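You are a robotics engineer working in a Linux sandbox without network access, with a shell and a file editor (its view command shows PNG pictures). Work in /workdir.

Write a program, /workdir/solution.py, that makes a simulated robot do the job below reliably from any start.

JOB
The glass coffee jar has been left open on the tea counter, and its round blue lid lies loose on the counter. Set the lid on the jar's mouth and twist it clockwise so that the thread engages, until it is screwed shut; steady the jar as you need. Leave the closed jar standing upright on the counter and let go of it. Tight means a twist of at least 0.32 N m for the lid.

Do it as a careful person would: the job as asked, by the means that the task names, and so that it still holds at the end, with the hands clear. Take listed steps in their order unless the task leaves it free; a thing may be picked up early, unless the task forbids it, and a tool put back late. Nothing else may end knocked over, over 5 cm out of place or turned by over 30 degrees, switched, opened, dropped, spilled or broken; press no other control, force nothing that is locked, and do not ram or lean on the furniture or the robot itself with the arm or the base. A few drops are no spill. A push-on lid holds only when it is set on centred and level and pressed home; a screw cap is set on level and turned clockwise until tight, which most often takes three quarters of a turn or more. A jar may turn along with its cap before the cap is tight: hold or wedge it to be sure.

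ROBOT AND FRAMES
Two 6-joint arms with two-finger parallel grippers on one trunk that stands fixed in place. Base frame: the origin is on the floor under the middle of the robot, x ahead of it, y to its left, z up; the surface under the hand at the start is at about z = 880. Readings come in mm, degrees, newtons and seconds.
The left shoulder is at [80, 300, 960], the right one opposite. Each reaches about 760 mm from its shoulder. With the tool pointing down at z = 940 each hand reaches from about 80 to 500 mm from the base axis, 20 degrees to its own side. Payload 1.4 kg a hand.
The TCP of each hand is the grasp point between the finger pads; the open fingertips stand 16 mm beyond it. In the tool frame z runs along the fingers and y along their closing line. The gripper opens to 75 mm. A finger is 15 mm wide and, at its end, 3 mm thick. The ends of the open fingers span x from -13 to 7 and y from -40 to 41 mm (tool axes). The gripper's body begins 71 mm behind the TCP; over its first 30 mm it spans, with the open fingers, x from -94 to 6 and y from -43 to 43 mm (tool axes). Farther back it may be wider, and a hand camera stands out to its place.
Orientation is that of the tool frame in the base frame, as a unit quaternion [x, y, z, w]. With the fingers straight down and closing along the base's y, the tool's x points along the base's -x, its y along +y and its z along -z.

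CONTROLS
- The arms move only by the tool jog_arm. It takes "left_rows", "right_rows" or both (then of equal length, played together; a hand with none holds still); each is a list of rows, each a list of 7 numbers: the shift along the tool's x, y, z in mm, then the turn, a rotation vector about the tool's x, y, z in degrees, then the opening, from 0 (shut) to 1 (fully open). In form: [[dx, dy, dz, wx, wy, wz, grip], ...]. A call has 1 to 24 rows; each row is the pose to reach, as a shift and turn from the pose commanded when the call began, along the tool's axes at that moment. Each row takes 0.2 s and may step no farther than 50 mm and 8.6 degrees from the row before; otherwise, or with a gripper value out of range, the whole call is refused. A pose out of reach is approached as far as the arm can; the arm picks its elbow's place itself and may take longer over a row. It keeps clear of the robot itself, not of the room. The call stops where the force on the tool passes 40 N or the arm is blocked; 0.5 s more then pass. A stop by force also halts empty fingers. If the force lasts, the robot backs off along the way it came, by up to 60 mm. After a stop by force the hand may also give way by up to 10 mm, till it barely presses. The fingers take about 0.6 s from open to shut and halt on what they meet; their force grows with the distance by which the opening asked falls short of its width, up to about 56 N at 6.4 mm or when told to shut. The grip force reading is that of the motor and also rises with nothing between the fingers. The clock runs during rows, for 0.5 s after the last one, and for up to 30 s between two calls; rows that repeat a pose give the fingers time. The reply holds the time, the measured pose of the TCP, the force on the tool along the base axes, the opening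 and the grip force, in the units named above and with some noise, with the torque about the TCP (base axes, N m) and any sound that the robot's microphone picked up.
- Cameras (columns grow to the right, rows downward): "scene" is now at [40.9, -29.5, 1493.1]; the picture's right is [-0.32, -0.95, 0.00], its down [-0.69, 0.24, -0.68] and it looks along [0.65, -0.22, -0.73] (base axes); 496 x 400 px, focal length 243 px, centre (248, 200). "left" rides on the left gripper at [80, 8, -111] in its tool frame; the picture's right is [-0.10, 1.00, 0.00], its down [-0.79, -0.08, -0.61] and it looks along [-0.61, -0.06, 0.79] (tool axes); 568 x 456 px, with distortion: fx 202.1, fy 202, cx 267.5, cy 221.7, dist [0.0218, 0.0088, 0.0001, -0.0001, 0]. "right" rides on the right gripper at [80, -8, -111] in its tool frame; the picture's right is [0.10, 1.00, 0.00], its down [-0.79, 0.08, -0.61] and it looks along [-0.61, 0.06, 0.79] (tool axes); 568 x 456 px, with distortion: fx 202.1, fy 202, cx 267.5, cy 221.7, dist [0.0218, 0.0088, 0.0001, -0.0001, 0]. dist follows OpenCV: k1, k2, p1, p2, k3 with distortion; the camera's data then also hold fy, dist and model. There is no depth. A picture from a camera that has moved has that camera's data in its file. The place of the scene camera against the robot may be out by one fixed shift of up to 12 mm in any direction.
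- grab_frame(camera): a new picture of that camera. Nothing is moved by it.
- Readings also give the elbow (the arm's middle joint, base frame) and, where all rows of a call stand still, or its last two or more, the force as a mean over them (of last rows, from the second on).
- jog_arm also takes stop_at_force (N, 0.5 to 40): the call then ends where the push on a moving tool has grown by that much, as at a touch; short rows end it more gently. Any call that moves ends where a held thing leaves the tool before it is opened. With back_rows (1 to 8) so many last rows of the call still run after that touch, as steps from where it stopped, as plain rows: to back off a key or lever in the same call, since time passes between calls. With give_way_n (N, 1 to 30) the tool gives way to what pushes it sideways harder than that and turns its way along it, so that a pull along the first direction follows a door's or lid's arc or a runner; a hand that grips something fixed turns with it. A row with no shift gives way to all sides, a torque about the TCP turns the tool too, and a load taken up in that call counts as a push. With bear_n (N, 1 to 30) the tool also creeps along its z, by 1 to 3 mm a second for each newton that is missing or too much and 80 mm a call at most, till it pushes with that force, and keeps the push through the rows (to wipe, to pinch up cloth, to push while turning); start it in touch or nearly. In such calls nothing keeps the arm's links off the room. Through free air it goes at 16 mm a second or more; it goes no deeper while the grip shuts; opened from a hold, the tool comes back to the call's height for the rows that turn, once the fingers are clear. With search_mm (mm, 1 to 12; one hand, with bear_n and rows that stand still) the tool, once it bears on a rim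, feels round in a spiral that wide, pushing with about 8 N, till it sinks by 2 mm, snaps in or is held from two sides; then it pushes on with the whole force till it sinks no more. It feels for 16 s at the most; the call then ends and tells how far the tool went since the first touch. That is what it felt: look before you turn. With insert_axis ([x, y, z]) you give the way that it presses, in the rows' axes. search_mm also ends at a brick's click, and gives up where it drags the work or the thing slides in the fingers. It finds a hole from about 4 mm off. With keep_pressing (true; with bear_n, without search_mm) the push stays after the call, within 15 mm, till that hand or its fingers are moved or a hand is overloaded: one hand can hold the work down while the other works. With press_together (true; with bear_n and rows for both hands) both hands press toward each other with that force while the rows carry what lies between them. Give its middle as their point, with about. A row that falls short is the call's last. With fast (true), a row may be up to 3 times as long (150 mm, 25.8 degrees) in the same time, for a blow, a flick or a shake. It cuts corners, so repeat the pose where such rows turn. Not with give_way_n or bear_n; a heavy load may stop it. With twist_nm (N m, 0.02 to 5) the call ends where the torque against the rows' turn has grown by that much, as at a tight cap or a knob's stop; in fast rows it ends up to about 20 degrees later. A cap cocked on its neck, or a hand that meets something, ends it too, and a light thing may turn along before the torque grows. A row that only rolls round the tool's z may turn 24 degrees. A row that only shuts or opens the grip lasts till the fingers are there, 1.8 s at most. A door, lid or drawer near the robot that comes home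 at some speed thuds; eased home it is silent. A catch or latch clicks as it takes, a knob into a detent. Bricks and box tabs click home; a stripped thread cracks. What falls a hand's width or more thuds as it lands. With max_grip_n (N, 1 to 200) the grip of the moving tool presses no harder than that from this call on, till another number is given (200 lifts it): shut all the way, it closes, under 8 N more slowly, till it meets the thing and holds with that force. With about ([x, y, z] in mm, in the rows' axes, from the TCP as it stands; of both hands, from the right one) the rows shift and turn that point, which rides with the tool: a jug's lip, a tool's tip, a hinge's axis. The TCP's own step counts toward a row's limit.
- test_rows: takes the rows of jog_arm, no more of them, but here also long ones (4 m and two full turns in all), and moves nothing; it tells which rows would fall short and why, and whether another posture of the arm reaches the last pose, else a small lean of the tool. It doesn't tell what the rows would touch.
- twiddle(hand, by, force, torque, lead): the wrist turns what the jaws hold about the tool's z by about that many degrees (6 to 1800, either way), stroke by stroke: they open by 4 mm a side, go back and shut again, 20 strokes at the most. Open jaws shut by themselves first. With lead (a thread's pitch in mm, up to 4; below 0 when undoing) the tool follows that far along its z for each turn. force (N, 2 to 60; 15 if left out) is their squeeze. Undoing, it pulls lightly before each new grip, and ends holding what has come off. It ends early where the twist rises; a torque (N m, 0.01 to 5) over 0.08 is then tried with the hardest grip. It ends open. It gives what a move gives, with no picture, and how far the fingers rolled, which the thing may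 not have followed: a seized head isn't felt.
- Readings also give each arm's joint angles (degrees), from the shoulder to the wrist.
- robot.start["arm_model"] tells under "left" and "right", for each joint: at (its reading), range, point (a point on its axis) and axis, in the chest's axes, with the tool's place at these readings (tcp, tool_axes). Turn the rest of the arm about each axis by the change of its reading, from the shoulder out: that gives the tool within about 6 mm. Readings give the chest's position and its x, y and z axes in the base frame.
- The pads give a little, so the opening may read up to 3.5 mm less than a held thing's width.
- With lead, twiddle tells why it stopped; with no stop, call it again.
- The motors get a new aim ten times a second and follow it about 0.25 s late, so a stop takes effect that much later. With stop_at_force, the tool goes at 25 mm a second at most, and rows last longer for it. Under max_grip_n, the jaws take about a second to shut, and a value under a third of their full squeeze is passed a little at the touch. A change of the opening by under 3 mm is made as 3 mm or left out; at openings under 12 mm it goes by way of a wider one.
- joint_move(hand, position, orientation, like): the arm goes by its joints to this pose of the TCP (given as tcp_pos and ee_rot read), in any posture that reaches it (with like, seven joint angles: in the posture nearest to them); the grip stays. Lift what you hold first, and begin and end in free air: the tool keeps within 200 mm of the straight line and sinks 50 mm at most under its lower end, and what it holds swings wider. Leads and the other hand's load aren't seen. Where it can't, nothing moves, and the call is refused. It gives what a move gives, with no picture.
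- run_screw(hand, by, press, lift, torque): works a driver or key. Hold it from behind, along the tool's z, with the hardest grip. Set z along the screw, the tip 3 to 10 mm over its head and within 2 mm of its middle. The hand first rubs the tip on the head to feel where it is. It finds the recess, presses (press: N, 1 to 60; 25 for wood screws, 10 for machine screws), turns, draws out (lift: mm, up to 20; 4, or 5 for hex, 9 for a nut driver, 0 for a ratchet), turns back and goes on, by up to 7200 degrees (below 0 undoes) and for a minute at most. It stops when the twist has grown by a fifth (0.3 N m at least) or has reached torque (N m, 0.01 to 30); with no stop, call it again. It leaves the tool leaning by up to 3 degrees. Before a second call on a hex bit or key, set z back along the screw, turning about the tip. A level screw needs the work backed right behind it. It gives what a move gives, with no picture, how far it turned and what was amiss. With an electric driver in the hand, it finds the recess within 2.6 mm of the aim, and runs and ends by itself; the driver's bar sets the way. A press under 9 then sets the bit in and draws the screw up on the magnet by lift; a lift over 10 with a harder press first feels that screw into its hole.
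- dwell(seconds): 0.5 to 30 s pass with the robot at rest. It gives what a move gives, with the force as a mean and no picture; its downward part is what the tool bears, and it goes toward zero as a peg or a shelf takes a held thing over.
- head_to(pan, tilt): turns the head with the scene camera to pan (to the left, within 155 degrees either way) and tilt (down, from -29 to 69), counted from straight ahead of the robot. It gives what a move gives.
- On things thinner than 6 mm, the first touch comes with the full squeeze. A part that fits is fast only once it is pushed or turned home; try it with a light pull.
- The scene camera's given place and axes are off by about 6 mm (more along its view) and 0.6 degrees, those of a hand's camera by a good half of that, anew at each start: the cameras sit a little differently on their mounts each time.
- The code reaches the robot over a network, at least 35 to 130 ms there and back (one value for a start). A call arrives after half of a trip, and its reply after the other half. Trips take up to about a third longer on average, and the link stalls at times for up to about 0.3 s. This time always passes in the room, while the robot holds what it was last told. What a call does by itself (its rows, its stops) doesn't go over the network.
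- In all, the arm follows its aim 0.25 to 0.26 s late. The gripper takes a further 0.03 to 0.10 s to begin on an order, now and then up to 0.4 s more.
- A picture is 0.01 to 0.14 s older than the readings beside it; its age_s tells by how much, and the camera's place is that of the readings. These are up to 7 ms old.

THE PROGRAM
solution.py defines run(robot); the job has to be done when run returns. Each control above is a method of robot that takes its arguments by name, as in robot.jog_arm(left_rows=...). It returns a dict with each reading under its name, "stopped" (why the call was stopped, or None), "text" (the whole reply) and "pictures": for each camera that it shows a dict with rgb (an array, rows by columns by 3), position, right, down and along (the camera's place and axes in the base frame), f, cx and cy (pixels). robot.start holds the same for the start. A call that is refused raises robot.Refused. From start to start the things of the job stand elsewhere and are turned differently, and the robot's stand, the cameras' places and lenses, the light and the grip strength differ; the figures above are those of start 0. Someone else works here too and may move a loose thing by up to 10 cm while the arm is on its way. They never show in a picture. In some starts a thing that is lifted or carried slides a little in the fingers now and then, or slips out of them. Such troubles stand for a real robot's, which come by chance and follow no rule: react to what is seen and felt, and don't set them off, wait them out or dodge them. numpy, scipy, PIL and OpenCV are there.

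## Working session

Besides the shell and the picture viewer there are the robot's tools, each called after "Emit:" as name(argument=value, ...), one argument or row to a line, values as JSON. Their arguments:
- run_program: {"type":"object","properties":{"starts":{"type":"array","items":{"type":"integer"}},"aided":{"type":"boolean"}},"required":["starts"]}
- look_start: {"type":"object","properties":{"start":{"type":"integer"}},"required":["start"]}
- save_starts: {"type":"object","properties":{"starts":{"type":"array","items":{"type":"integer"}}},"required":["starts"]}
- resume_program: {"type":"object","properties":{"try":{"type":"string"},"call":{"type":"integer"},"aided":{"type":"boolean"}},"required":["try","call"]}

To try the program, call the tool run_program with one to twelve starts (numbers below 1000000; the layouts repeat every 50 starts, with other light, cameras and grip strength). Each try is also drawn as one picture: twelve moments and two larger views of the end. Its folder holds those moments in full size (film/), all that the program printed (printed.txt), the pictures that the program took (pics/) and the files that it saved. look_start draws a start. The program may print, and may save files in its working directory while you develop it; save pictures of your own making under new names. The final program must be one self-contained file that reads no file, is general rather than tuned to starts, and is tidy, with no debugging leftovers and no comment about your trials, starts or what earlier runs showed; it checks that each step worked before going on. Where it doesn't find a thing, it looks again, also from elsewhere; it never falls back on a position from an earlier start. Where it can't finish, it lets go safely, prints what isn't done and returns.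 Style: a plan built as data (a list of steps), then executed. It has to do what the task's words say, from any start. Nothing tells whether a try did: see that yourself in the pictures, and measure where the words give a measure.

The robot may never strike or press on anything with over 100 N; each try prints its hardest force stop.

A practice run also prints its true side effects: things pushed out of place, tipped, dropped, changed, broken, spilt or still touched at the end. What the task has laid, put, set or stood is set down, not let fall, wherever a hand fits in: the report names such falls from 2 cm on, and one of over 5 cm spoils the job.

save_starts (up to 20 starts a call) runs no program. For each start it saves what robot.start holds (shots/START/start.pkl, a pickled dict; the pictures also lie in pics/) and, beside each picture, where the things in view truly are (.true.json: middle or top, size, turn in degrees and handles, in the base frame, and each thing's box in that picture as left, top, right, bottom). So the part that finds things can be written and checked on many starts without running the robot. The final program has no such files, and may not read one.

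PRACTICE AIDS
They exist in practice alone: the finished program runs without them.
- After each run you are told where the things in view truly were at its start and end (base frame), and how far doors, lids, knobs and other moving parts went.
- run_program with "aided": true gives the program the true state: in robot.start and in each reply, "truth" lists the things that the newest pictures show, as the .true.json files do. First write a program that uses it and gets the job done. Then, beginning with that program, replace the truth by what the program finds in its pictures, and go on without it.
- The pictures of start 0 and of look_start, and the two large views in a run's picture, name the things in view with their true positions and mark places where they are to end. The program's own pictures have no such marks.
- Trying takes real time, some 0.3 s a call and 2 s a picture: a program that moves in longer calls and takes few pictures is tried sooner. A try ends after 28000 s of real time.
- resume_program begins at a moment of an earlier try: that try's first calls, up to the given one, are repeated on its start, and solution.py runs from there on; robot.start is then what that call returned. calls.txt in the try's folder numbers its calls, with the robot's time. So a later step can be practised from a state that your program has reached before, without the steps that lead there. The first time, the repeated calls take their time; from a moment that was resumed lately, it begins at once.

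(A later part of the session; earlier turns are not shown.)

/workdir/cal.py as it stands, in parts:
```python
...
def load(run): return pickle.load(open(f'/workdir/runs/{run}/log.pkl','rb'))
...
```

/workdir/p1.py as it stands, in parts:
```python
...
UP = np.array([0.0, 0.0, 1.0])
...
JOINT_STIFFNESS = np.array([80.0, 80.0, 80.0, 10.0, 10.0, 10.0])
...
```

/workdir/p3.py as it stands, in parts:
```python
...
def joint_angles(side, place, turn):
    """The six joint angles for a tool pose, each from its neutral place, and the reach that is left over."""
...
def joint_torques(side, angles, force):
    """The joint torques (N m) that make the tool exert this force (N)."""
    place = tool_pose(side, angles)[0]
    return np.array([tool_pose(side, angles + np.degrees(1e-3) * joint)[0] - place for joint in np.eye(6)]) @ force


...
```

```bash
cd /workdir && for s in 1 2; do echo == $s; grep -v '^  File\|^    [a-z~]' runs/019_start$s/printed.txt | head -48 | cut -c1-175 | sed 's/  */ /g'; done
```

```text
== 1
STEP clear_the_view
 mv 1 l 4 F p0.0 [346.3 300. 945.4] h90 err [-0. 1.1 0.5] 0.2 Mz 0.0 -0.01 g 75.0 75.0 jar [588, -52, 961] y-170 t0 lid [640, 64, 893] y-3 t0
 mv 2 l 7 F p0.0 [ 329.7 330.3 1060.9] h0 err [-0.3 0.3 0.9] 0.3 Mz -0.01 -0.01 g 75.0 75.0 jar [588, -52, 961] y-170 t0 lid [640, 64, 893] y-3 t0
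 mv 3 r 4 F p0.0 [ 347.1 -301.9 943.6] h63 err [-1.7 1.5 -1.8] 0.4 Mz 0.04 -0.01 g 75.0 75.0 jar [588, -52, 961] y-170 t0 lid [640, 64, 893] y-3 t0
 mv 4 r 7 F p0.0 [ 330.6 -329.6 1063.1] h0 err [0.6 0.4 3.1] 0.6 Mz 0.05 -0.05 g 75.0 75.0 jar [588, -52, 961] y-170 t0 lid [640, 64, 893] y-3 t0
 done call 4 t 7.2 gaps 75.0 75.0 jar [588, -52, 961] y-170 t0 lid [640, 64, 893] y-3 t0
STEP survey
 search [592.2 -49.5 880. ] 0.78
 search [646.5 66.8 880. ] 0.85
 done call 6 t 8.5 gaps 75.0 75.0 jar [588, -52, 961] y-170 t0 lid [640, 64, 893] y-3 t0
STEP take_neck
 mv 7 r 14 F p0.0 [ 474.1 -104.9 1030.6] h25 err [-0.4 0.2 -1.4] 0.3 Mz 0.03 -0.07 g 75.0 75.0 jar [588, -52, 961] y-170 t0 lid [640, 64, 893] y-3 t0
 fit 0 right 141 [583.7 -42.8 899.3] sd [0.7 0.4 0.3] q 0.66 tcp [ 473.5 -105.2 1031.2] jar [588, -52, 961] y-170 t0 lid [640, 64, 893] y-3 t0
 mv 9 r 6 F p0.0 [ 529.5 -67.5 1050.9] h26 err [ 0.5 0.7 -0.4] 0.4 Mz 0.04 0.03 g 75.0 75.0 jar [588, -52, 961] y-170 t0 lid [640, 64, 893] y-3 t0
 fit 1 right 141 [582.6 -42.9 901.1] sd [0.5 0.3 0.2] q 0.60 tcp [ 529.3 -67.3 1051.5] jar [588, -52, 961] y-170 t0 lid [640, 64, 893] y-3 t0
 mv 11 r 8 F p0.0 [ 583.6 -44.2 1053.7] h25 err [ 0.3 -1.6 0.6] 0.1 Mz 0.04 0.02 g 75.0 75.0 jar [588, -52, 961] y-170 t0 lid [640, 64, 893] y-3 t0
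 mv 12 r 1 F p0.0 [ 582.7 -42.6 1053.1] h25 err [0.2 0.2 0. ] 0.5 Mz 0.0 0.09 g 75.0 75.0 jar [588, -52, 961] y-170 t0 lid [640, 64, 893] y-3 t0
 done call 13 t 19.0 gaps 75.0 57.4 jar [588, -52, 962] y-170 t0 lid [640, 64, 893] y-3 t0
STEP make_room_for_lid
 mv 14 r 6 F p-4.5 [ 581.1 -44. 1062.6] h25 err [-1.9 -0.3 -0.5] 0.7 Mz -0.02 0.0 g 75.0 57.4 jar [584, -51, 968] y-170 t1 lid [640, 64, 893] y-3 t0
 mv 15 r 4 F p-4.5 [ 582.7 -80.7 1062.4] h23 err [ 3.3 2. -0.7] 0.7 Mz 0.04 -0.06 g 75.0 57.4 jar [586, -84, 962] y-172 t1 lid [640, 64, 893] y-3 t0
 mv 16 r 5 c p-4.5 [ 581.7 -82.1 1062.3] h23 err [1.8 1.1 9.2] 1.7 Mz 0.04 0.0 g 75.0 57.4 jar [587, -84, 963] y-173 t3 lid [640, 64, 893] y-3 t0
 mv 17 r 5 c p0.0 [ 580.8 -81.8 1058.6] h23 err [1.1 1.7 5.5] 1.4 Mz 0.04 -0.1 g 75.0 57.4 jar [587, -84, 963] y-173 t3 lid [640, 64, 893] y-3 t0
 done call 17 t 25.5 gaps 75.0 57.4 jar [587, -84, 963] y-173 t3 lid [640, 64, 893] y-3 t0
STEP take_lid
 mv 18 l 14 F p0.0 [560.4 102.2 990. ] h-22 err [0.9 1.1 1.5] 0.1 Mz 0.04 -0.07 g 75.0 57.4 jar [587, -84, 963] y-172 t3 lid [640, 64, 893] y-3 t0
 mv 19 l 3 F p0.0 [581.1 92.2 948.8] h-22 err [-0.2 -0.5 -1.7] 0.2 Mz -0.08 -0.1 g 75.0 57.4 jar [587, -84, 963] y-172 t3 lid [640, 64, 893] y-3 t0
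 fit 2 left 50 [642.2 60.8 881.4] sd [1.1 0.5 0.5] q 1.00 tcp [580.9 92. 948.8] jar [587, -84, 963] y-172 t3 lid [640, 64, 893] y-3 t0
 mv 21 l 4 F p0.0 [613.6 71.9 925.4] h-22 err [-0.7 -0.2 -0.5] 0.3 Mz 0.0 -0.03 g 75.0 57.4 jar [587, -84, 963] y-172 t3 lid [640, 64, 893] y-3 t0
 fit 3 left 50 [641.5 61.4 882.7] sd [0.7 0.4 0.3] q 1.00 tcp [613.2 71.6 925.6] jar [587, -84, 963] y-172 t3 lid [640, 64, 893] y-3 t0
 mv 23 l 3 F p0.0 [631.5 67.1 909.1] h-22 err [0.6 1.6 1.9] 0.3 Mz 0.02 -0.06 g 75.0 57.4 jar [587, -84, 963] y-172 t3 lid [640, 64, 893] y-3 t0
 fit 4 left 50 [643.9 63.4 882.4] sd [0.7 0.4 0.2] q 0.92 tcp [631.1 67. 909. ] jar [587, -84, 963] y-172 t3 lid [640, 64, 893] y-3 t0
 mv 25 l 2 F p0.0 [640.1 64.8 901. ] h-22 err [-0. -0.1 0.1] 0.2 Mz 0.05 0.01 g 75.0 57.4 jar [587, -84, 963] y-172 t2 lid [640, 64, 893] y-3 t0
 done call 26 t 35.9 gaps 64.4 57.4 jar [587, -84, 963] y-172 t2 lid [641, 63, 893] y-3 t0
STEP carry_lid_aside
 mv 27 l 2 F p0.0 [639.6 63.5 906.4] h-22 err [-0. -1.5 -4.5] 0.4 Mz -0.03 0.02 g 64.4 57.4 jar [587, -84, 963] y-172 t2 lid [640, 64, 897] y-3 t1
 mv 28 l 12 F p0.0 [638. 234.8 907. ] h-6 err [-1.3 -0.7 -3.9] 0.7 Mz 0.1 -0.01 g 63.3 57.4 jar [587, -84, 963] y-172 t2 lid [633, 233, 899] y19 t1
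 done call 28 t 39.9 gaps 63.3 57.4 jar [587, -84, 963] y-172 t2 lid [633, 233, 899] y19 t1
STEP bring_jar
 mv 29 r 3 F p-4.5 [ 580.4 -83.6 1060.7] h23 err [ 0. 0.2 -2.4] 0.2 Mz 0.06 -0.01 g 63.3 57.4 jar [583, -86, 962] y-172 t1 lid [633, 233, 899] y19 t1
 mv 30 r 12 F p-4.5 [ 585.8 51.7 1062.7] h33 err [-2.9 -0.8 -0.4] 0.7 Mz 0.08 -0.07 g 63.3 57.4 jar [590, 42, 962] y-162 t0 lid [633, 233, 899] y19 t1
 mv 31 r 5 c p-4.5 [ 591. 55.7 1063.9] h34 err [ 3.6 -0.3 10.8] 1.7 Mz 0.07 -0.02 g 63.3 57.4 jar [598, 49, 963] y-162 t2 lid [633, 233, 899] y19 t1
 mv 32 r 5 c p0.0 [ 591.6 56.4 1061.7] h34 err [ 4.5 -0.1 8.6] 1.9 Mz 0.06 -0.02 g 63.3 57.4 jar [600, 50, 963] y-162 t3 lid [633, 233, 899] y19 t1
 mv 34 r 9 F p0.0 [ 505.6 0.5 1051.8] h34 err [ 0.6 1.2 -1.3] 0.6 Mz 0.05 0.03 g 63.3 75.0 jar [603, 53, 961] y-162 t0 lid [633, 233, 899] y19 t1
 done call 34 t 51.1 gaps 63.3 75.0 jar [603, 53, 961] y-162 t0 lid [633, 233, 899] y19 t1
STEP take_waist
 mv 35 r 5 F p0.0 [ 497.9 16.2 1057.8] h22 err [ 0.1 -2.3 -2.4] 0.2 Mz 0.1 0.1 g 63.3 75.0 jar [603, 53, 961] y-162 t0 lid [633, 233, 899] y19 t1
 fit 5 right 141 [587.3 56.5 904.5] sd [0.7 0.3 0.3] q 0.43 tcp [ 497.9 16.1 1058.3] jar [603, 53, 961] y-162 t0 lid [633, 233, 899] y19 t1
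== 2
STEP clear_the_view
 mv 1 l 4 F p0.0 [346.8 296.3 945. ] h-45 err [-0.1 -1.5 -1.8] 0.3 Mz -0.02 -0.02 g 75.0 75.0 jar [595, -164, 961] y165 t0 lid [626, 117, 893] y2 t0
 mv 2 l 7 F p0.0 [ 330.6 329.9 1063. ] h0 err [ 0.6 -0.1 3. ] 0.2 Mz 0.14 -0.01 g 75.0 75.0 jar [595, -164, 961] y165 t0 lid [626, 117, 893] y2 t0
 mv 3 r 4 F p0.0 [ 347.5 -299.3 942.9] h-90 err [ 0.1 -0.3 -2.7] 0.4 Mz 0.01 0.04 g 75.0 75.0 jar [595, -164, 961] y165 t0 lid [626, 117, 893] y2 t0
 mv 4 r 7 F p0.0 [ 329.2 -329.8 1061.9] h-0 err [-0.8 0.2 1.9] 0.4 Mz 0.05 -0.03 g 75.0 75.0 jar [595, -164, 961] y165 t0 lid [626, 117, 893] y2 t0
 done call 4 t 7.3 gaps 75.0 75.0 jar [595, -164, 961] y165 t0 lid [626, 117, 893] y2 t0
STEP survey
 search [ 597.2 -177.2 880. ] 0.73
 search [629.3 108.5 880. ] 0.83
 done call 6 t 8.7 gaps 75.0 75.0 jar [595, -164, 961] y165 t0 lid [626, 117, 893] y2 t0
STEP take_neck
 mv 7 r 10 F p0.0 [ 470.5 -207.7 1028.7] h13 err [-0.3 -1.5 -3.3] 0.6 Mz 0.01 0.05 g 75.0 75.0 jar [595, -164, 961] y165 t0 lid [626, 117, 893] y2 t0
 fit 0 right 141 [ 596. -160.8 885.1] sd [0.7 0.3 0.3] q 0.66 tcp [ 470.3 -207.4 1029.1] jar [595, -164, 961] y165 t0 lid [626, 117, 893] y2 t0
 mv 9 r 7 F p0.0 [ 538.6 -173.5 1037.1] h13 err [ 1.2 0.4 -0. ] 0.4 Mz 0.04 0.05 g 75.0 75.0 jar [595, -164, 961] y165 t0 lid [626, 117, 893] y2 t0
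 fit 1 right 141 [ 595.1 -160.7 885.4] sd [0.5 0.2 0.2] q 0.61 tcp [ 538.6 -173. 1037.3] jar [595, -164, 961] y165 t0 lid [626, 117, 893] y2 t0
 mv 11 r 8 F p0.0 [ 593.8 -160.9 1039.7] h13 err [-1.3 0.1 2.3] 0.4 Mz 0.03 -0.05 g 75.0 75.0 jar [595, -164, 961] y165 t0 lid [626, 117, 893] y2 t0
 mv 12 r 1 F p0.0 [ 594.9 -161. 1036.2] h13 err [-0.3 -0.2 -1.2] 0.2 Mz 0.03 -0.02 g 75.0 75.0 jar [595, -164, 961] y165 t0 lid [626, 117, 893] y2 t0
 done call 13 t 19.0 gaps 75.0 59.2 jar [595, -162, 962] y165 t0 lid [626, 117, 893] y2 t0
STEP make_room_for_lid
 done call 13 t 19.0 gaps 75.0 59.2 jar [595, -162, 962] y165 t0 lid [626, 117, 893] y2 t0
STEP take_lid
 mv 14 l 12 F p0.0 [540.9 141.3 985.9] h-19 err [-0.2 2.9 -2.6] 0.3 Mz 0.06 -0.02 g 75.0 59.2 jar [595, -162, 962] y164 t0 lid [626, 117, 893] y2 t0
 mv 15 l 3 F p0.0 [561. 129.6 951.3] h-19 err [-1.5 -1.8 0.8] 0.2 Mz -0.04 -0.02 g 75.0 59.2 jar [595, -162, 962] y164 t0 lid [626, 117, 893] y2 t0
 fit 2 left 50 [629.3 113.2 886.5] sd [1. 0.4 0.4] q 1.00 tcp [561.3 129.9 951.5] jar [595, -162, 962] y164 t0 lid [626, 117, 893] y2 t0
 mv 17 l 4 F p0.0 [601.5 124.3 933.5] h-18 err [0.1 1.7 2.5] 0.4 Mz 0.06 -0.01 g 75.0 59.2 jar [595, -162, 962] y164 t0 lid [626, 117, 893] y2 t0
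 fit 3 left 50 [628.6 117.1 887.9] sd [0.6 0.3 0.3] q 1.00 tcp [601.4 124.5 933.7] jar [595, -162, 962] y164 t0 lid [626, 117, 893] y2 t0
 mv 19 l 3 F p0.0 [619.9 120.2 913.2] h-19 err [2.8 0.2 0.8] 0.5 Mz 0.05 0.0 g 75.0 59.2 jar [595, -162, 962] y164 t0 lid [626, 117, 893] y2 t0
 fit 4 left 50 [629.4 116. 887.9] sd [0.7 0.3 0.2] q 0.88 tcp [620.1 120.1 913.6] jar [595, -162, 962] y164 t0 lid [626, 117, 893] y2 t0
 mv 21 l 2 F p0.0 [623.9 117.2 905.8] h-19 err [-1.6 -0.7 -0.6] 0.4 Mz 0.03 -0.01 g 75.0 59.2 jar [595, -162, 962] y164 t0 lid [626, 117, 893] y2 t0
 mv 22 l 1 F p0.0 [626.8 117.8 907.4] h-18 err [0.9 0.8 1. ] 0.2 Mz 0.04 0.0 g 75.0 59.2 jar [595, -162, 962] y164 t0 lid [626, 117, 893] y2 t0
 mv 23 l 1 F p0.0 [625.3 116.4 905.4] h-19 err [-0. -1. -1.] 0.2 Mz 0.04 0.0 g 75.0 59.2 jar [595, -162, 962] y164 t0 lid [626, 117, 893] y2 t0
 mv 24 l 1 F p0.0 [625.1 118.6 904.8] h-18 err [-0.9 1. -1.6] 0.2 Mz 0.06 -0.03 g 75.0 59.2 jar [595, -162, 962] y164 t0 lid [626, 117, 893] y2 t0
 mv 25 l 1 F p0.0 [625.7 116.3 906.8] h-19 err [ 0.4 -0.9 0.4] 0.2 Mz -0.01 0.01 g 75.0 59.2 jar [595, -162, 962] y164 t0 lid [626, 117, 893] y2 t0
 done call 26 t 32.5 gaps 63.8 59.2 jar [595, -162, 962] y164 t0 lid [626, 118, 894] y3 t0
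STEP carry_lid_aside
 mv 27 l 2 F p0.0 [623.9 117.4 908.9] h-19 err [-1.7 -0.5 -7.5] 0.9 Mz 0.0 0.04 g 63.8 59.2 jar [595, -162, 962] y164 t0 lid [625, 118, 894] y3 t1
 mv 28 l 12 F p0.0 [611.2 293.7 917.4] h-0 err [1. 1. 1.] 0.3 Mz 0.0 0.03 g 63.8 59.2 jar [595, -162, 962] y164 t0 lid [612, 291, 904] y20 t0
 done call 28 t 36.6 gaps 63.8 59.2 jar [595, -162, 962] y164 t0 lid [612, 291, 904] y20 t0
STEP bring_jar
 mv 29 r 6 F p-4.5 [ 593.6 -162.4 1042.2] h13 err [-1.8 -1.3 -5.2] 1.2 Mz 0.01 -0.02 g 63.8 59.2 jar [591, -162, 964] y165 t1 lid [612, 291, 904] y20 t0
 mv 30 r 1 F p-4.5 [ 594.4 -161. 1043.9] h12 err [-0.8 -0.1 -3.5] 0.8 Mz 0.0 0.01 g 63.8 59.2 jar [593, -164, 965] y164 t1 lid [612, 291, 904] y20 t0
 STOP jog_arm stopped in row 9 (right hand): the held thing left the tool; the commanded pose is now the measured one
 TEXT ['stopped in row 9 (right hand): the held thing left the tool; the commanded pose is now the measured one']
Traceback (most recent call last):
<run_path>.Trouble: stopped in row 9 (right hand): the held thing left the tool; the commanded pose is now the measured one
```

```bash
cd /workdir && cat > t17.py <<'E'
from cal import *
import sys
np.set_printoptions(precision=2,suppress=True,linewidth=220,sign=' ',floatmode='fixed')
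M=pickle.load(open(f'runs/{sys.argv[1]}/moves.pkl','rb')); side=sys.argv[2]; c0,c1=map(int,sys.argv[3:5])
last=None
for m in M:
    if m['side']!=side: continue
    rd=m['rd']; q=joint_angles(side,np.array(rd[side+'_tcp_pos']),Rot.from_quat(rd[side+'_ee_rot']))[0]
    a=joint_angles(side,m['aim'],Rot.from_quat(m['aim_turn']))[0]
    st=np.degrees(joint_torques(side,q,-m['push']*UP)/JOINT_STIFFNESS)
    if last is not None and c0<=m['call']<=c1: print('%3d'%(m['call']),'dq',' '.join('%5.1f'%x for x in q-last),'lag',a-q-st,'F',rd[side+'_force'],'M',rd[side+'_moment'])
    if m['call']==c1: print(m['lags'],Rot.from_quat(m['skew']).as_rotvec(degrees=True))
    last=q
E
python3 t17.py 019_start0 left 68 90; grep -l '^tw h' runs/*/printed.txt; grep '^tw\|^up' runs/011_start0/printed.txt | cut -c1-120 | head -24
```

```text
 68 dq -14.6  -6.5  11.5 -10.1  59.8 -48.7 lag [-0.11  0.73 -0.49  0.28  0.16 -0.54] F [-5.2, 4.3, -3.5] M [-0.01, -0.04, -0.05]
 69 dq   0.1  -0.1   0.1  -0.1  -0.0  -0.2 lag [-0.18  0.80 -0.60  0.36  0.21 -0.33] F [-4.4, 4.7, -0.4] M [0.01, -0.1, 0.02]
 70 dq   1.0  -2.0   3.6  -3.4  -3.5   3.4 lag [ 0.05 -0.34 -0.09 -0.03 -0.52  0.02] F [4.9, -4.2, 3.9] M [0.12, 0.18, 0.03]
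 71 dq   1.7  -1.8   3.1  -3.2  -7.3   6.4 lag [ 0.28 -0.57  0.35 -0.35 -1.18 -0.14] F [2.1, -3.2, 0.6] M [0.12, 0.0, 0.13]
 72 dq   2.8  -1.2   2.0  -2.1 -11.1   8.1 lag [ 0.34 -0.61  0.53 -0.44 -1.46 -0.27] F [3.7, -4.4, 2.2] M [0.09, -0.13, 0.1]
 73 dq   3.0   1.0  -1.6   1.2 -11.7   8.2 lag [ 0.17  0.60 -0.21  0.27 -1.25 -0.66] F [-6.0, 2.6, 0.0] M [0.03, -0.28, 0.1]
 74 dq   2.7   2.1  -3.5   3.1 -10.8   7.9 lag [ 0.18  0.79 -0.56  0.64 -1.65 -0.41] F [-5.8, 3.2, 0.1] M [0.09, -0.23, 0.05]
 75 dq   2.5   4.0  -6.8   6.3 -10.5   9.2 lag [ 0.11  1.16 -1.35  1.37 -1.65 -0.45] F [-6.0, 0.9, -0.6] M [0.14, -0.19, 0.09]
 76 dq   1.1   3.5  -6.2   5.6  -5.2   5.5 lag [ 0.11  1.24 -1.59  1.68 -1.79 -0.37] F [-7.6, 2.1, 1.1] M [0.04, -0.17, 0.05]
 77 dq   0.0   0.6  -1.4   1.1   0.1   0.2 lag [ 0.10  0.15  0.38 -0.40 -0.29 -0.50] F [-7.1, 2.1, 0.4] M [-0.04, -0.23, 0.04]
 78 dq   0.1   0.2  -0.2  -0.2  -0.5   0.0 lag [ 0.03 -0.05  0.56 -0.24  0.18 -0.55] F [2.4, -0.5, 1.9] M [0.05, -0.04, 0.02]
 79 dq -14.6  -6.1  10.8  -8.6  59.8 -48.8 lag [-0.37  0.67 -0.45  0.36  0.70 -0.54] F [-4.6, 3.4, -2.9] M [-0.05, -0.02, -0.03]
 80 dq  -0.1  -0.1   0.1  -0.1   0.4  -0.2 lag [-0.23  0.73 -0.54  0.43  0.34 -0.34] F [-4.0, 3.0, -0.1] M [-0.05, -0.1, -0.01]
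 81 dq   0.9  -1.8   3.3  -3.1  -3.0   3.0 lag [ 0.14 -0.59  0.25 -0.22 -0.84  0.36] F [3.6, -2.6, 3.7] M [0.0, 0.33, 0.02]
 82 dq   1.9  -2.0   3.4  -3.5  -7.9   6.5 lag [ 0.13 -0.65  0.42 -0.22 -0.88  0.11] F [4.4, -4.2, 3.3] M [0.02, -0.24, 0.11]
 83 dq   2.8  -1.1   1.9  -2.0 -11.2   8.2 lag [ 0.13 -0.76  0.67 -0.33 -1.05 -0.14] F [3.2, -2.5, 1.9] M [0.03, -0.19, 0.13]
 84 dq   3.0   1.0  -1.7   1.3 -11.5   8.0 lag [ 0.04  0.41  0.04  0.27 -0.97 -0.35] F [-5.8, 1.8, 0.7] M [-0.04, -0.31, 0.15]
 85 dq   2.7   2.2  -3.7   3.3 -11.0   8.3 lag [ 0.02  0.43 -0.11  0.49 -1.13 -0.49] F [-6.7, 2.8, 0.2] M [0.02, -0.16, 0.11]
 86 dq   2.3   4.1  -7.1   6.5 -10.1   9.1 lag [ 0.06  0.66 -0.61  1.02 -1.50 -0.45] F [-8.5, 2.2, -0.7] M [-0.05, -0.32, 0.18]
 87 dq   1.2   3.1  -5.4   5.0  -5.4   5.7 lag [-0.03  1.14 -1.63  1.91 -1.37 -0.53] F [-6.6, 2.5, -0.5] M [-0.01, -0.25, 0.14]
 88 dq  -0.0   0.5  -1.2   0.7  -0.0   0.1 lag [-0.03  0.25  0.16  0.03 -0.17 -0.39] F [9.3, -2.4, 5.6] M [0.26, 0.11, -0.03]
 89 dq  -0.0   0.2  -0.6   0.9  -0.0   0.0 lag [-0.00  0.02  0.72 -0.84 -0.14 -0.40] F [-2.6, 0.0, -1.6] M [0.04, -0.01, 0.0]
 90 dq -14.9  -6.4  11.4  -9.3  60.4 -49.0 lag [-0.09  0.93 -0.90  0.66  0.24 -0.39] F [-0.4, 1.7, -0.4] M [0.01, -0.01, -0.06]
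[[-0.19 -0.89 -1.03 -0.58 -0.20 -0.28]
 [ 0.15  0.79  0.51  0.72  0.18  0.12]] [-0.91  3.79  2.73]
runs/011_start0/printed.txt
runs/018_start0/printed.txt
up h -29.9 off [ 3.2  4.8 -0.4] dyaw 20.9 tilt 1 tcp [ 554.3   21.2 1116.4] J [28.8 32.2  0.  47.7 43.6 88.3  2.1]
tw h -34.9 off [ 1.5  2.8 -0.3] dyaw 20.9 tilt 1 tcp [ 553.2   20.5 1118.3] J [27.7 33.   0.  45.8 45.1 83.4 -1. ]
tw h -40.0 off [2.1 3.2 1. ] dyaw 21.0 tilt 1 tcp [ 553.8   21.4 1117. ] J [26.3 33.9  0.  44.4 46.1 78.  -4.7]
tw h -44.9 off [2.5 3.  0.7] dyaw 20.9 tilt 1 tcp [ 553.7   21.8 1117.3] J [25.1 36.   0.  40.5 49.1 73.1 -8.4]
tw h -49.6 off [2.9 5.2 0.9] dyaw 20.6 tilt 2 tcp [ 553.5   20.8 1117.1] J [ 24.2  38.1   0.   36.8  51.5  68.3 -12.1]
tw h -54.9 off [ 3.9 17.1 -1.8] dyaw 21.9 tilt 2 tcp [ 554.8   22.2 1116.8] J [ 22.8  43.9   0.   25.6  59.   63.1 -16.4
tw h -57.0 off [ 1.7 16.6 -2.9] dyaw 22.0 tilt 2 tcp [ 555.1   24.8 1116.9] J [ 22.1  48.5   0.   16.4  64.5  61.1 -18.3
tw h -58.8 off [ 1.6 15.6 -3. ] dyaw 21.8 tilt 2 tcp [ 553.3   22.8 1116. ] J [ 22.1  48.9   0.   16.   65.   59.6 -19.9
tw h -60.5 off [-0.8 11.3 -2.8] dyaw 21.5 tilt 3 tcp [ 551.8   25.2 1114.8] J [ 21.6  49.1   0.   15.7  65.9  57.9 -21.5
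tw h -61.8 off [ 1.5 15.4 -3. ] dyaw 21.8 tilt 2 tcp [ 550.6   25.1 1113. ] J [ 21.4  49.1   0.   16.1  66.2  56.7 -23.3
tw h -64.1 off [ 3.1 20.  -1.8] dyaw 23.1 tilt 3 tcp [ 549.2   24.6 1101.8] J [ 21.2  48.7   0.   19.1  65.6  55.2 -24.6
tw h -64.8 off [ 3.8 20.5 -2.1] dyaw 22.8 tilt 3 tcp [ 548.5   25.1 1102.1] J [ 21.   48.7   0.   19.1  65.8  54.4 -25.5
tw h -61.0 off [ 4.7 10.5 -0.4] dyaw 22.0 tilt 3 tcp [ 549.4   26.  1097.4] J [ 21.5  41.1   0.   34.7  56.   57.8 -21.4
tw h -50.5 off [3.7 5.6 0.3] dyaw 21.5 tilt 2 tcp [ 549.8   27.5 1097.7] J [ 23.5  34.3   0.   47.1  46.6  67.4 -13. ]
tw h -40.6 off [ 3.8  5.4 -0.6] dyaw 20.6 tilt 1 tcp [ 549.2   27.2 1098.6] J [25.8 30.7  0.  53.4 41.6 77.1 -5.5]
tw h -30.5 off [ 3.   5.8 -0.3] dyaw 20.5 tilt 0 tcp [ 548.6   26.2 1098.3] J [28.4 29.3  0.  55.8 39.7 87.6  1.7]
tw h -20.0 off [ 2.6  5.8 -0.3] dyaw 20.0 tilt 1 tcp [ 546.6   25.6 1100.3] J [31.2 29.   0.  55.9 40.  98.5  8.8]
tw h -10.6 off [2.5 5.3 1.1] dyaw 20.6 tilt 2 tcp [ 545.6   25.4 1108.9] J [ 33.7  30.6   0.   51.6  43.2 108.5  16.7]
tw h -0.8 off [2.7 6.2 1.8] dyaw 20.8 tilt 3 tcp [ 546.3   24.9 1109.2] J [ 35.8  35.8   0.   42.1  50.9 117.9  24.4]
tw h 8.3 off [ 1.7 19.3 -0.2] dyaw 22.7 tilt 3 tcp [ 543.3   21.1 1109.2] J [ 38.2  47.5   0.   19.6  66.6 126.7  34.1]
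tw h 9.5 off [ 1.  19.  -1.2] dyaw 22.5 tilt 3 tcp [ 543.1   23.3 1107.2] J [ 38.2  48.7   0.   17.4  68.4 127.4  34.9]
tw h -29.7 off [1.5 3.  0.6] dyaw 20.7 tilt 0 tcp [ 545.    24.  1096.4] J [29.  28.2  0.  58.  38.4 88.7  2.9]
tw h -65.7 off [ 4.6 19.7 -1.5] dyaw 21.7 tilt 3 tcp [ 545.8   27.9 1107.5] J [ 20.6  47.1   0.   21.   65.3  53.  -27.2
tw h -26.7 off [ 2.7  5.9 -0.6] dyaw 20.7 tilt 0 tcp [ 545.7   26.9 1095.6] J [29.4 27.8  0.  58.8 38.  91.6  4.4]
```

```bash
cd /workdir && python3 t17.py 019_start0 right 4 49 | cut -c1-90; python3 t17.py 019_start3 right 42 53 | cut -c1-90;  python3 t17.py 019_start2 left 2 28 | cut -c1-90
```

```text
  4 dq  -9.5 -42.7  18.4 -20.7   5.9  -6.4 lag [-0.40 -0.27  0.45 -0.51  0.37 -0.29] F [2.
  7 dq  31.9  19.6   6.1 -42.5  -6.4   6.5 lag [ 0.05  0.63 -1.14 -0.04  0.33 -0.20] F [-3
  9 dq   0.3  12.0 -12.5  -1.8   1.6   2.3 lag [ 0.14  0.48 -0.50 -0.49  0.36  0.55] F [-6
 11 dq  -0.3  12.5 -14.4   1.7   0.2   0.3 lag [-0.22  0.57 -0.59  0.35  0.52  0.44] F [-5
 12 dq   0.2  -0.1   0.1  -0.1   0.5   0.0 lag [ 0.06  0.66 -0.49  0.43  0.11  0.09] F [0.
 13 dq  -0.1   0.2  -0.3   0.3  -0.4  -0.0 lag [-0.30  0.54 -0.44  0.16 -0.17 -0.18] F [0.
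 14 dq  -0.2   0.1  -0.0   0.0  -0.3  -0.1 lag [-0.14  0.47 -0.40  0.15  0.10 -0.12] F [-2
 15 dq  -0.0  -0.1  -1.7   2.6   0.8   0.0 lag [ 0.22 -0.66 -0.56 -0.47 -0.36  0.10] F [-0
 16 dq   0.2  -0.1  -0.0  -0.0  -0.3   0.1 lag [ 0.17 -0.83 -0.59 -1.35 -0.58  0.02] F [-1
 17 dq   0.1   0.0  -0.0  -0.6  -0.6  -0.2 lag [-0.04 -1.01 -0.61 -1.24 -0.14 -0.11] F [-0
 18 dq  -4.8  -4.3   4.9  -0.8   1.5  -0.4 lag [-0.12 -1.40  0.90 -1.41 -0.01 -0.23] F [5.
 19 dq   0.3  -0.5   2.6  -2.7  -0.2  -0.1 lag [-0.00 -1.06  0.78 -1.10  0.33 -0.19] F [5.
 20 dq  -0.2   0.2   0.3  -0.3   0.3  -0.0 lag [-0.09  0.24  0.17 -0.09 -0.02 -0.06] F [2.
 32 dq   0.3  -0.3  -2.0   2.3  -0.1   0.0 lag [-0.09 -1.12 -0.79 -0.14  0.04 -0.07] F [-5
 33 dq  13.1  14.2 -18.7   4.1   0.2   0.2 lag [ 0.26  0.62 -1.22  0.57 -0.31 -0.25] F [-6
 34 dq   0.3   0.3   1.9  -2.1  -0.4  -0.1 lag [ 0.17  0.75  0.22 -0.26 -0.24 -0.22] F [1.
 35 dq  -0.1   0.3  -0.9   1.5   0.0  -0.0 lag [ 0.04  0.40 -0.51 -0.44 -0.14 -0.06] F [-0
 36 dq  -0.0   0.0   0.0  -0.0   0.0  -0.0 lag [ 0.06  0.39 -0.54 -0.39 -0.16 -0.05] F [-3
 37 dq  -0.2 -22.2  27.3  -5.6   0.0  -0.0 lag [-0.21 -0.76  0.71 -0.92  0.04 -0.35] F [3.
 38 dq  12.4   2.7  25.7 -56.0 -26.9  -0.7 lag [ 0.20  0.50  0.37 -0.86 -0.31 -0.18] F [1.
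 40 dq  -1.2   6.4  -2.3  -5.0   0.7   1.2 lag [-0.36  0.85 -0.50 -0.95  0.19  0.47] F [-3
 42 dq  -1.5  14.6   0.9 -14.5   1.0   0.4 lag [-0.32  1.00 -0.48 -1.26  0.45  0.24] F [-3
 43 dq  -1.5   3.8  -5.9   2.3   1.7  -0.4 lag [-0.34  0.61 -0.42  0.40  0.53 -0.06] F [-3
 44 dq  -0.1  -0.3   0.4   0.4   0.5   0.3 lag [-0.24 -0.84  0.25  0.09  0.12  0.20] F [4.
 45 dq   0.1  -0.4  -0.3  -0.8  -0.4  -0.1 lag [ 0.20 -0.48 -0.52 -0.69 -0.22 -0.23] F [-1
 46 dq   0.1   0.4   0.0   0.9  -0.1   0.0 lag [ 0.09  0.68  0.03  0.04 -0.13 -0.29] F [-2
 47 dq  -0.2  -0.1   0.1  -0.9   0.1  -0.1 lag [-0.14 -0.59  0.49 -0.35  0.21 -0.23] F [1.
 48 dq  -1.4   3.8  -7.4   4.3   1.6   0.1 lag [-0.22  0.87 -0.68  0.11  0.27  0.18] F [-4
 49 dq  -0.0   0.0  -0.0   0.0   0.0   0.0 lag [-0.18  0.84 -0.63  0.09  0.23  0.18] F [-4
[[-0.17 -0.59 -0.51 -0.46 -0.14 -0.24]
 [ 0.16  0.70  0.55  0.30  0.23  0.19]] [ 1.72  1.58 -3.21]
 42 dq  -0.3 -23.0  30.3  -7.6  -0.1  -0.2 lag [-0.10 -0.54  0.30 -0.50  0.23 -0.35] F [6.
 43 dq  11.5   2.6  23.9 -54.0 -26.3  -0.5 lag [ 0.16  1.01  0.47 -1.47 -0.19 -0.56] F [-1
 45 dq  -0.8   7.0  -2.3  -5.3   1.0   1.0 lag [-0.26  0.91 -0.72 -0.81  0.27  0.33] F [-5
 47 dq  -1.4  13.6   0.1 -13.5   1.0   0.0 lag [-0.39  0.78 -0.69 -0.47  0.55  0.50] F [-4
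 48 dq  -1.7   3.5  -6.1   2.4   1.6   0.5 lag [-0.27  0.52 -0.75  1.12  0.63  0.24] F [-4
 49 dq   0.0  -0.3  -0.3   1.8   0.5  -0.1 lag [ 0.10 -0.67 -0.49  0.07  0.22 -0.52] F [1.
 50 dq   0.1  -0.1   0.6  -1.0  -0.3  -0.3 lag [ 0.14 -0.62  0.30 -0.39 -0.26 -0.24] F [3.
 51 dq  -0.1  -0.0  -0.2   0.3   0.0   0.7 lag [ 0.26  0.02 -0.78  0.09 -0.32 -0.04] F [-4
 52 dq   0.2   0.1  -0.1  -0.3   0.0  -0.5 lag [ 0.21  0.61 -0.80 -0.43 -0.40 -0.33] F [-1
 53 dq  -1.4   4.1  -8.1   3.3   1.1   0.0 lag [-0.29  0.70 -0.67  0.66  0.51  0.23] F [-4
[[-0.21 -0.60 -0.79 -0.44 -0.38 -0.35]
 [ 0.22  0.61  0.30  0.15  0.21  0.07]] [ 1.52  2.05 -4.00]
  2 dq   9.7 -41.7  17.7 -20.3  -5.9   6.2 lag [ 0.46 -0.67  0.75 -0.69 -0.53  0.45] F [-0
 14 dq -27.3  45.6 -18.9 -33.8   6.0  -6.1 lag [-0.32  0.34 -0.60 -0.43 -0.20  0.08] F [-4
 15 dq  -0.6   6.4  -0.6  -6.0   0.3  -0.4 lag [-0.06  0.71 -0.81 -0.59  0.17 -0.19] F [-5
 17 dq   1.2   8.2  -6.1  -5.1  -1.9   2.5 lag [ 0.24  0.95 -0.89 -0.40 -0.43  0.07] F [-7
 19 dq   0.4   5.4  -3.9  -1.7  -0.8  -0.0 lag [ 0.16  0.51 -0.33 -0.19 -0.10  0.21] F [-8
 21 dq  -0.3   1.9  -2.1   1.0   0.3   0.2 lag [-0.14  0.74 -0.58  0.35  0.28  0.25] F [-1
 22 dq   0.1   0.3  -0.6  -0.1   0.2   0.1 lag [-0.07  0.59 -0.14 -0.64  0.13  0.22] F [-9
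 23 dq  -0.2  -0.1   0.7  -0.7  -0.0  -0.0 lag [-0.04 -0.57  0.33 -0.11 -0.31  0.14] F [4.
 24 dq   0.2  -0.0  -0.0   0.3  -0.1   0.1 lag [ 0.13 -0.55 -0.66  0.66 -0.33  0.10] F [-1
 25 dq  -0.1   0.0  -0.4   0.2  -0.3  -0.1 lag [-0.03 -0.35 -0.49  0.60 -0.11 -0.25] F [1.
 26 dq   0.0  -0.0  -0.2   0.4   0.1  -0.2 lag [-0.07 -0.33 -0.29  0.25 -0.17 -0.05] F [-0
 27 dq  -0.0  -0.2  -0.6   1.6  -0.0   0.1 lag [-0.08 -1.15 -0.74  0.54  0.32  0.22] F [-0
 28 dq  17.0  -9.7  14.3  -5.4   1.0  -0.2 lag [ 0.13 -1.17  0.75 -0.61 -0.02 -0.22] F [6.
[[-0.07 -1.03 -0.70 -0.18 -0.10 -0.21]
 [ 0.16  0.41  0.24  0.55  0.29  0.20]] [-1.42  2.57 -2.05]
```

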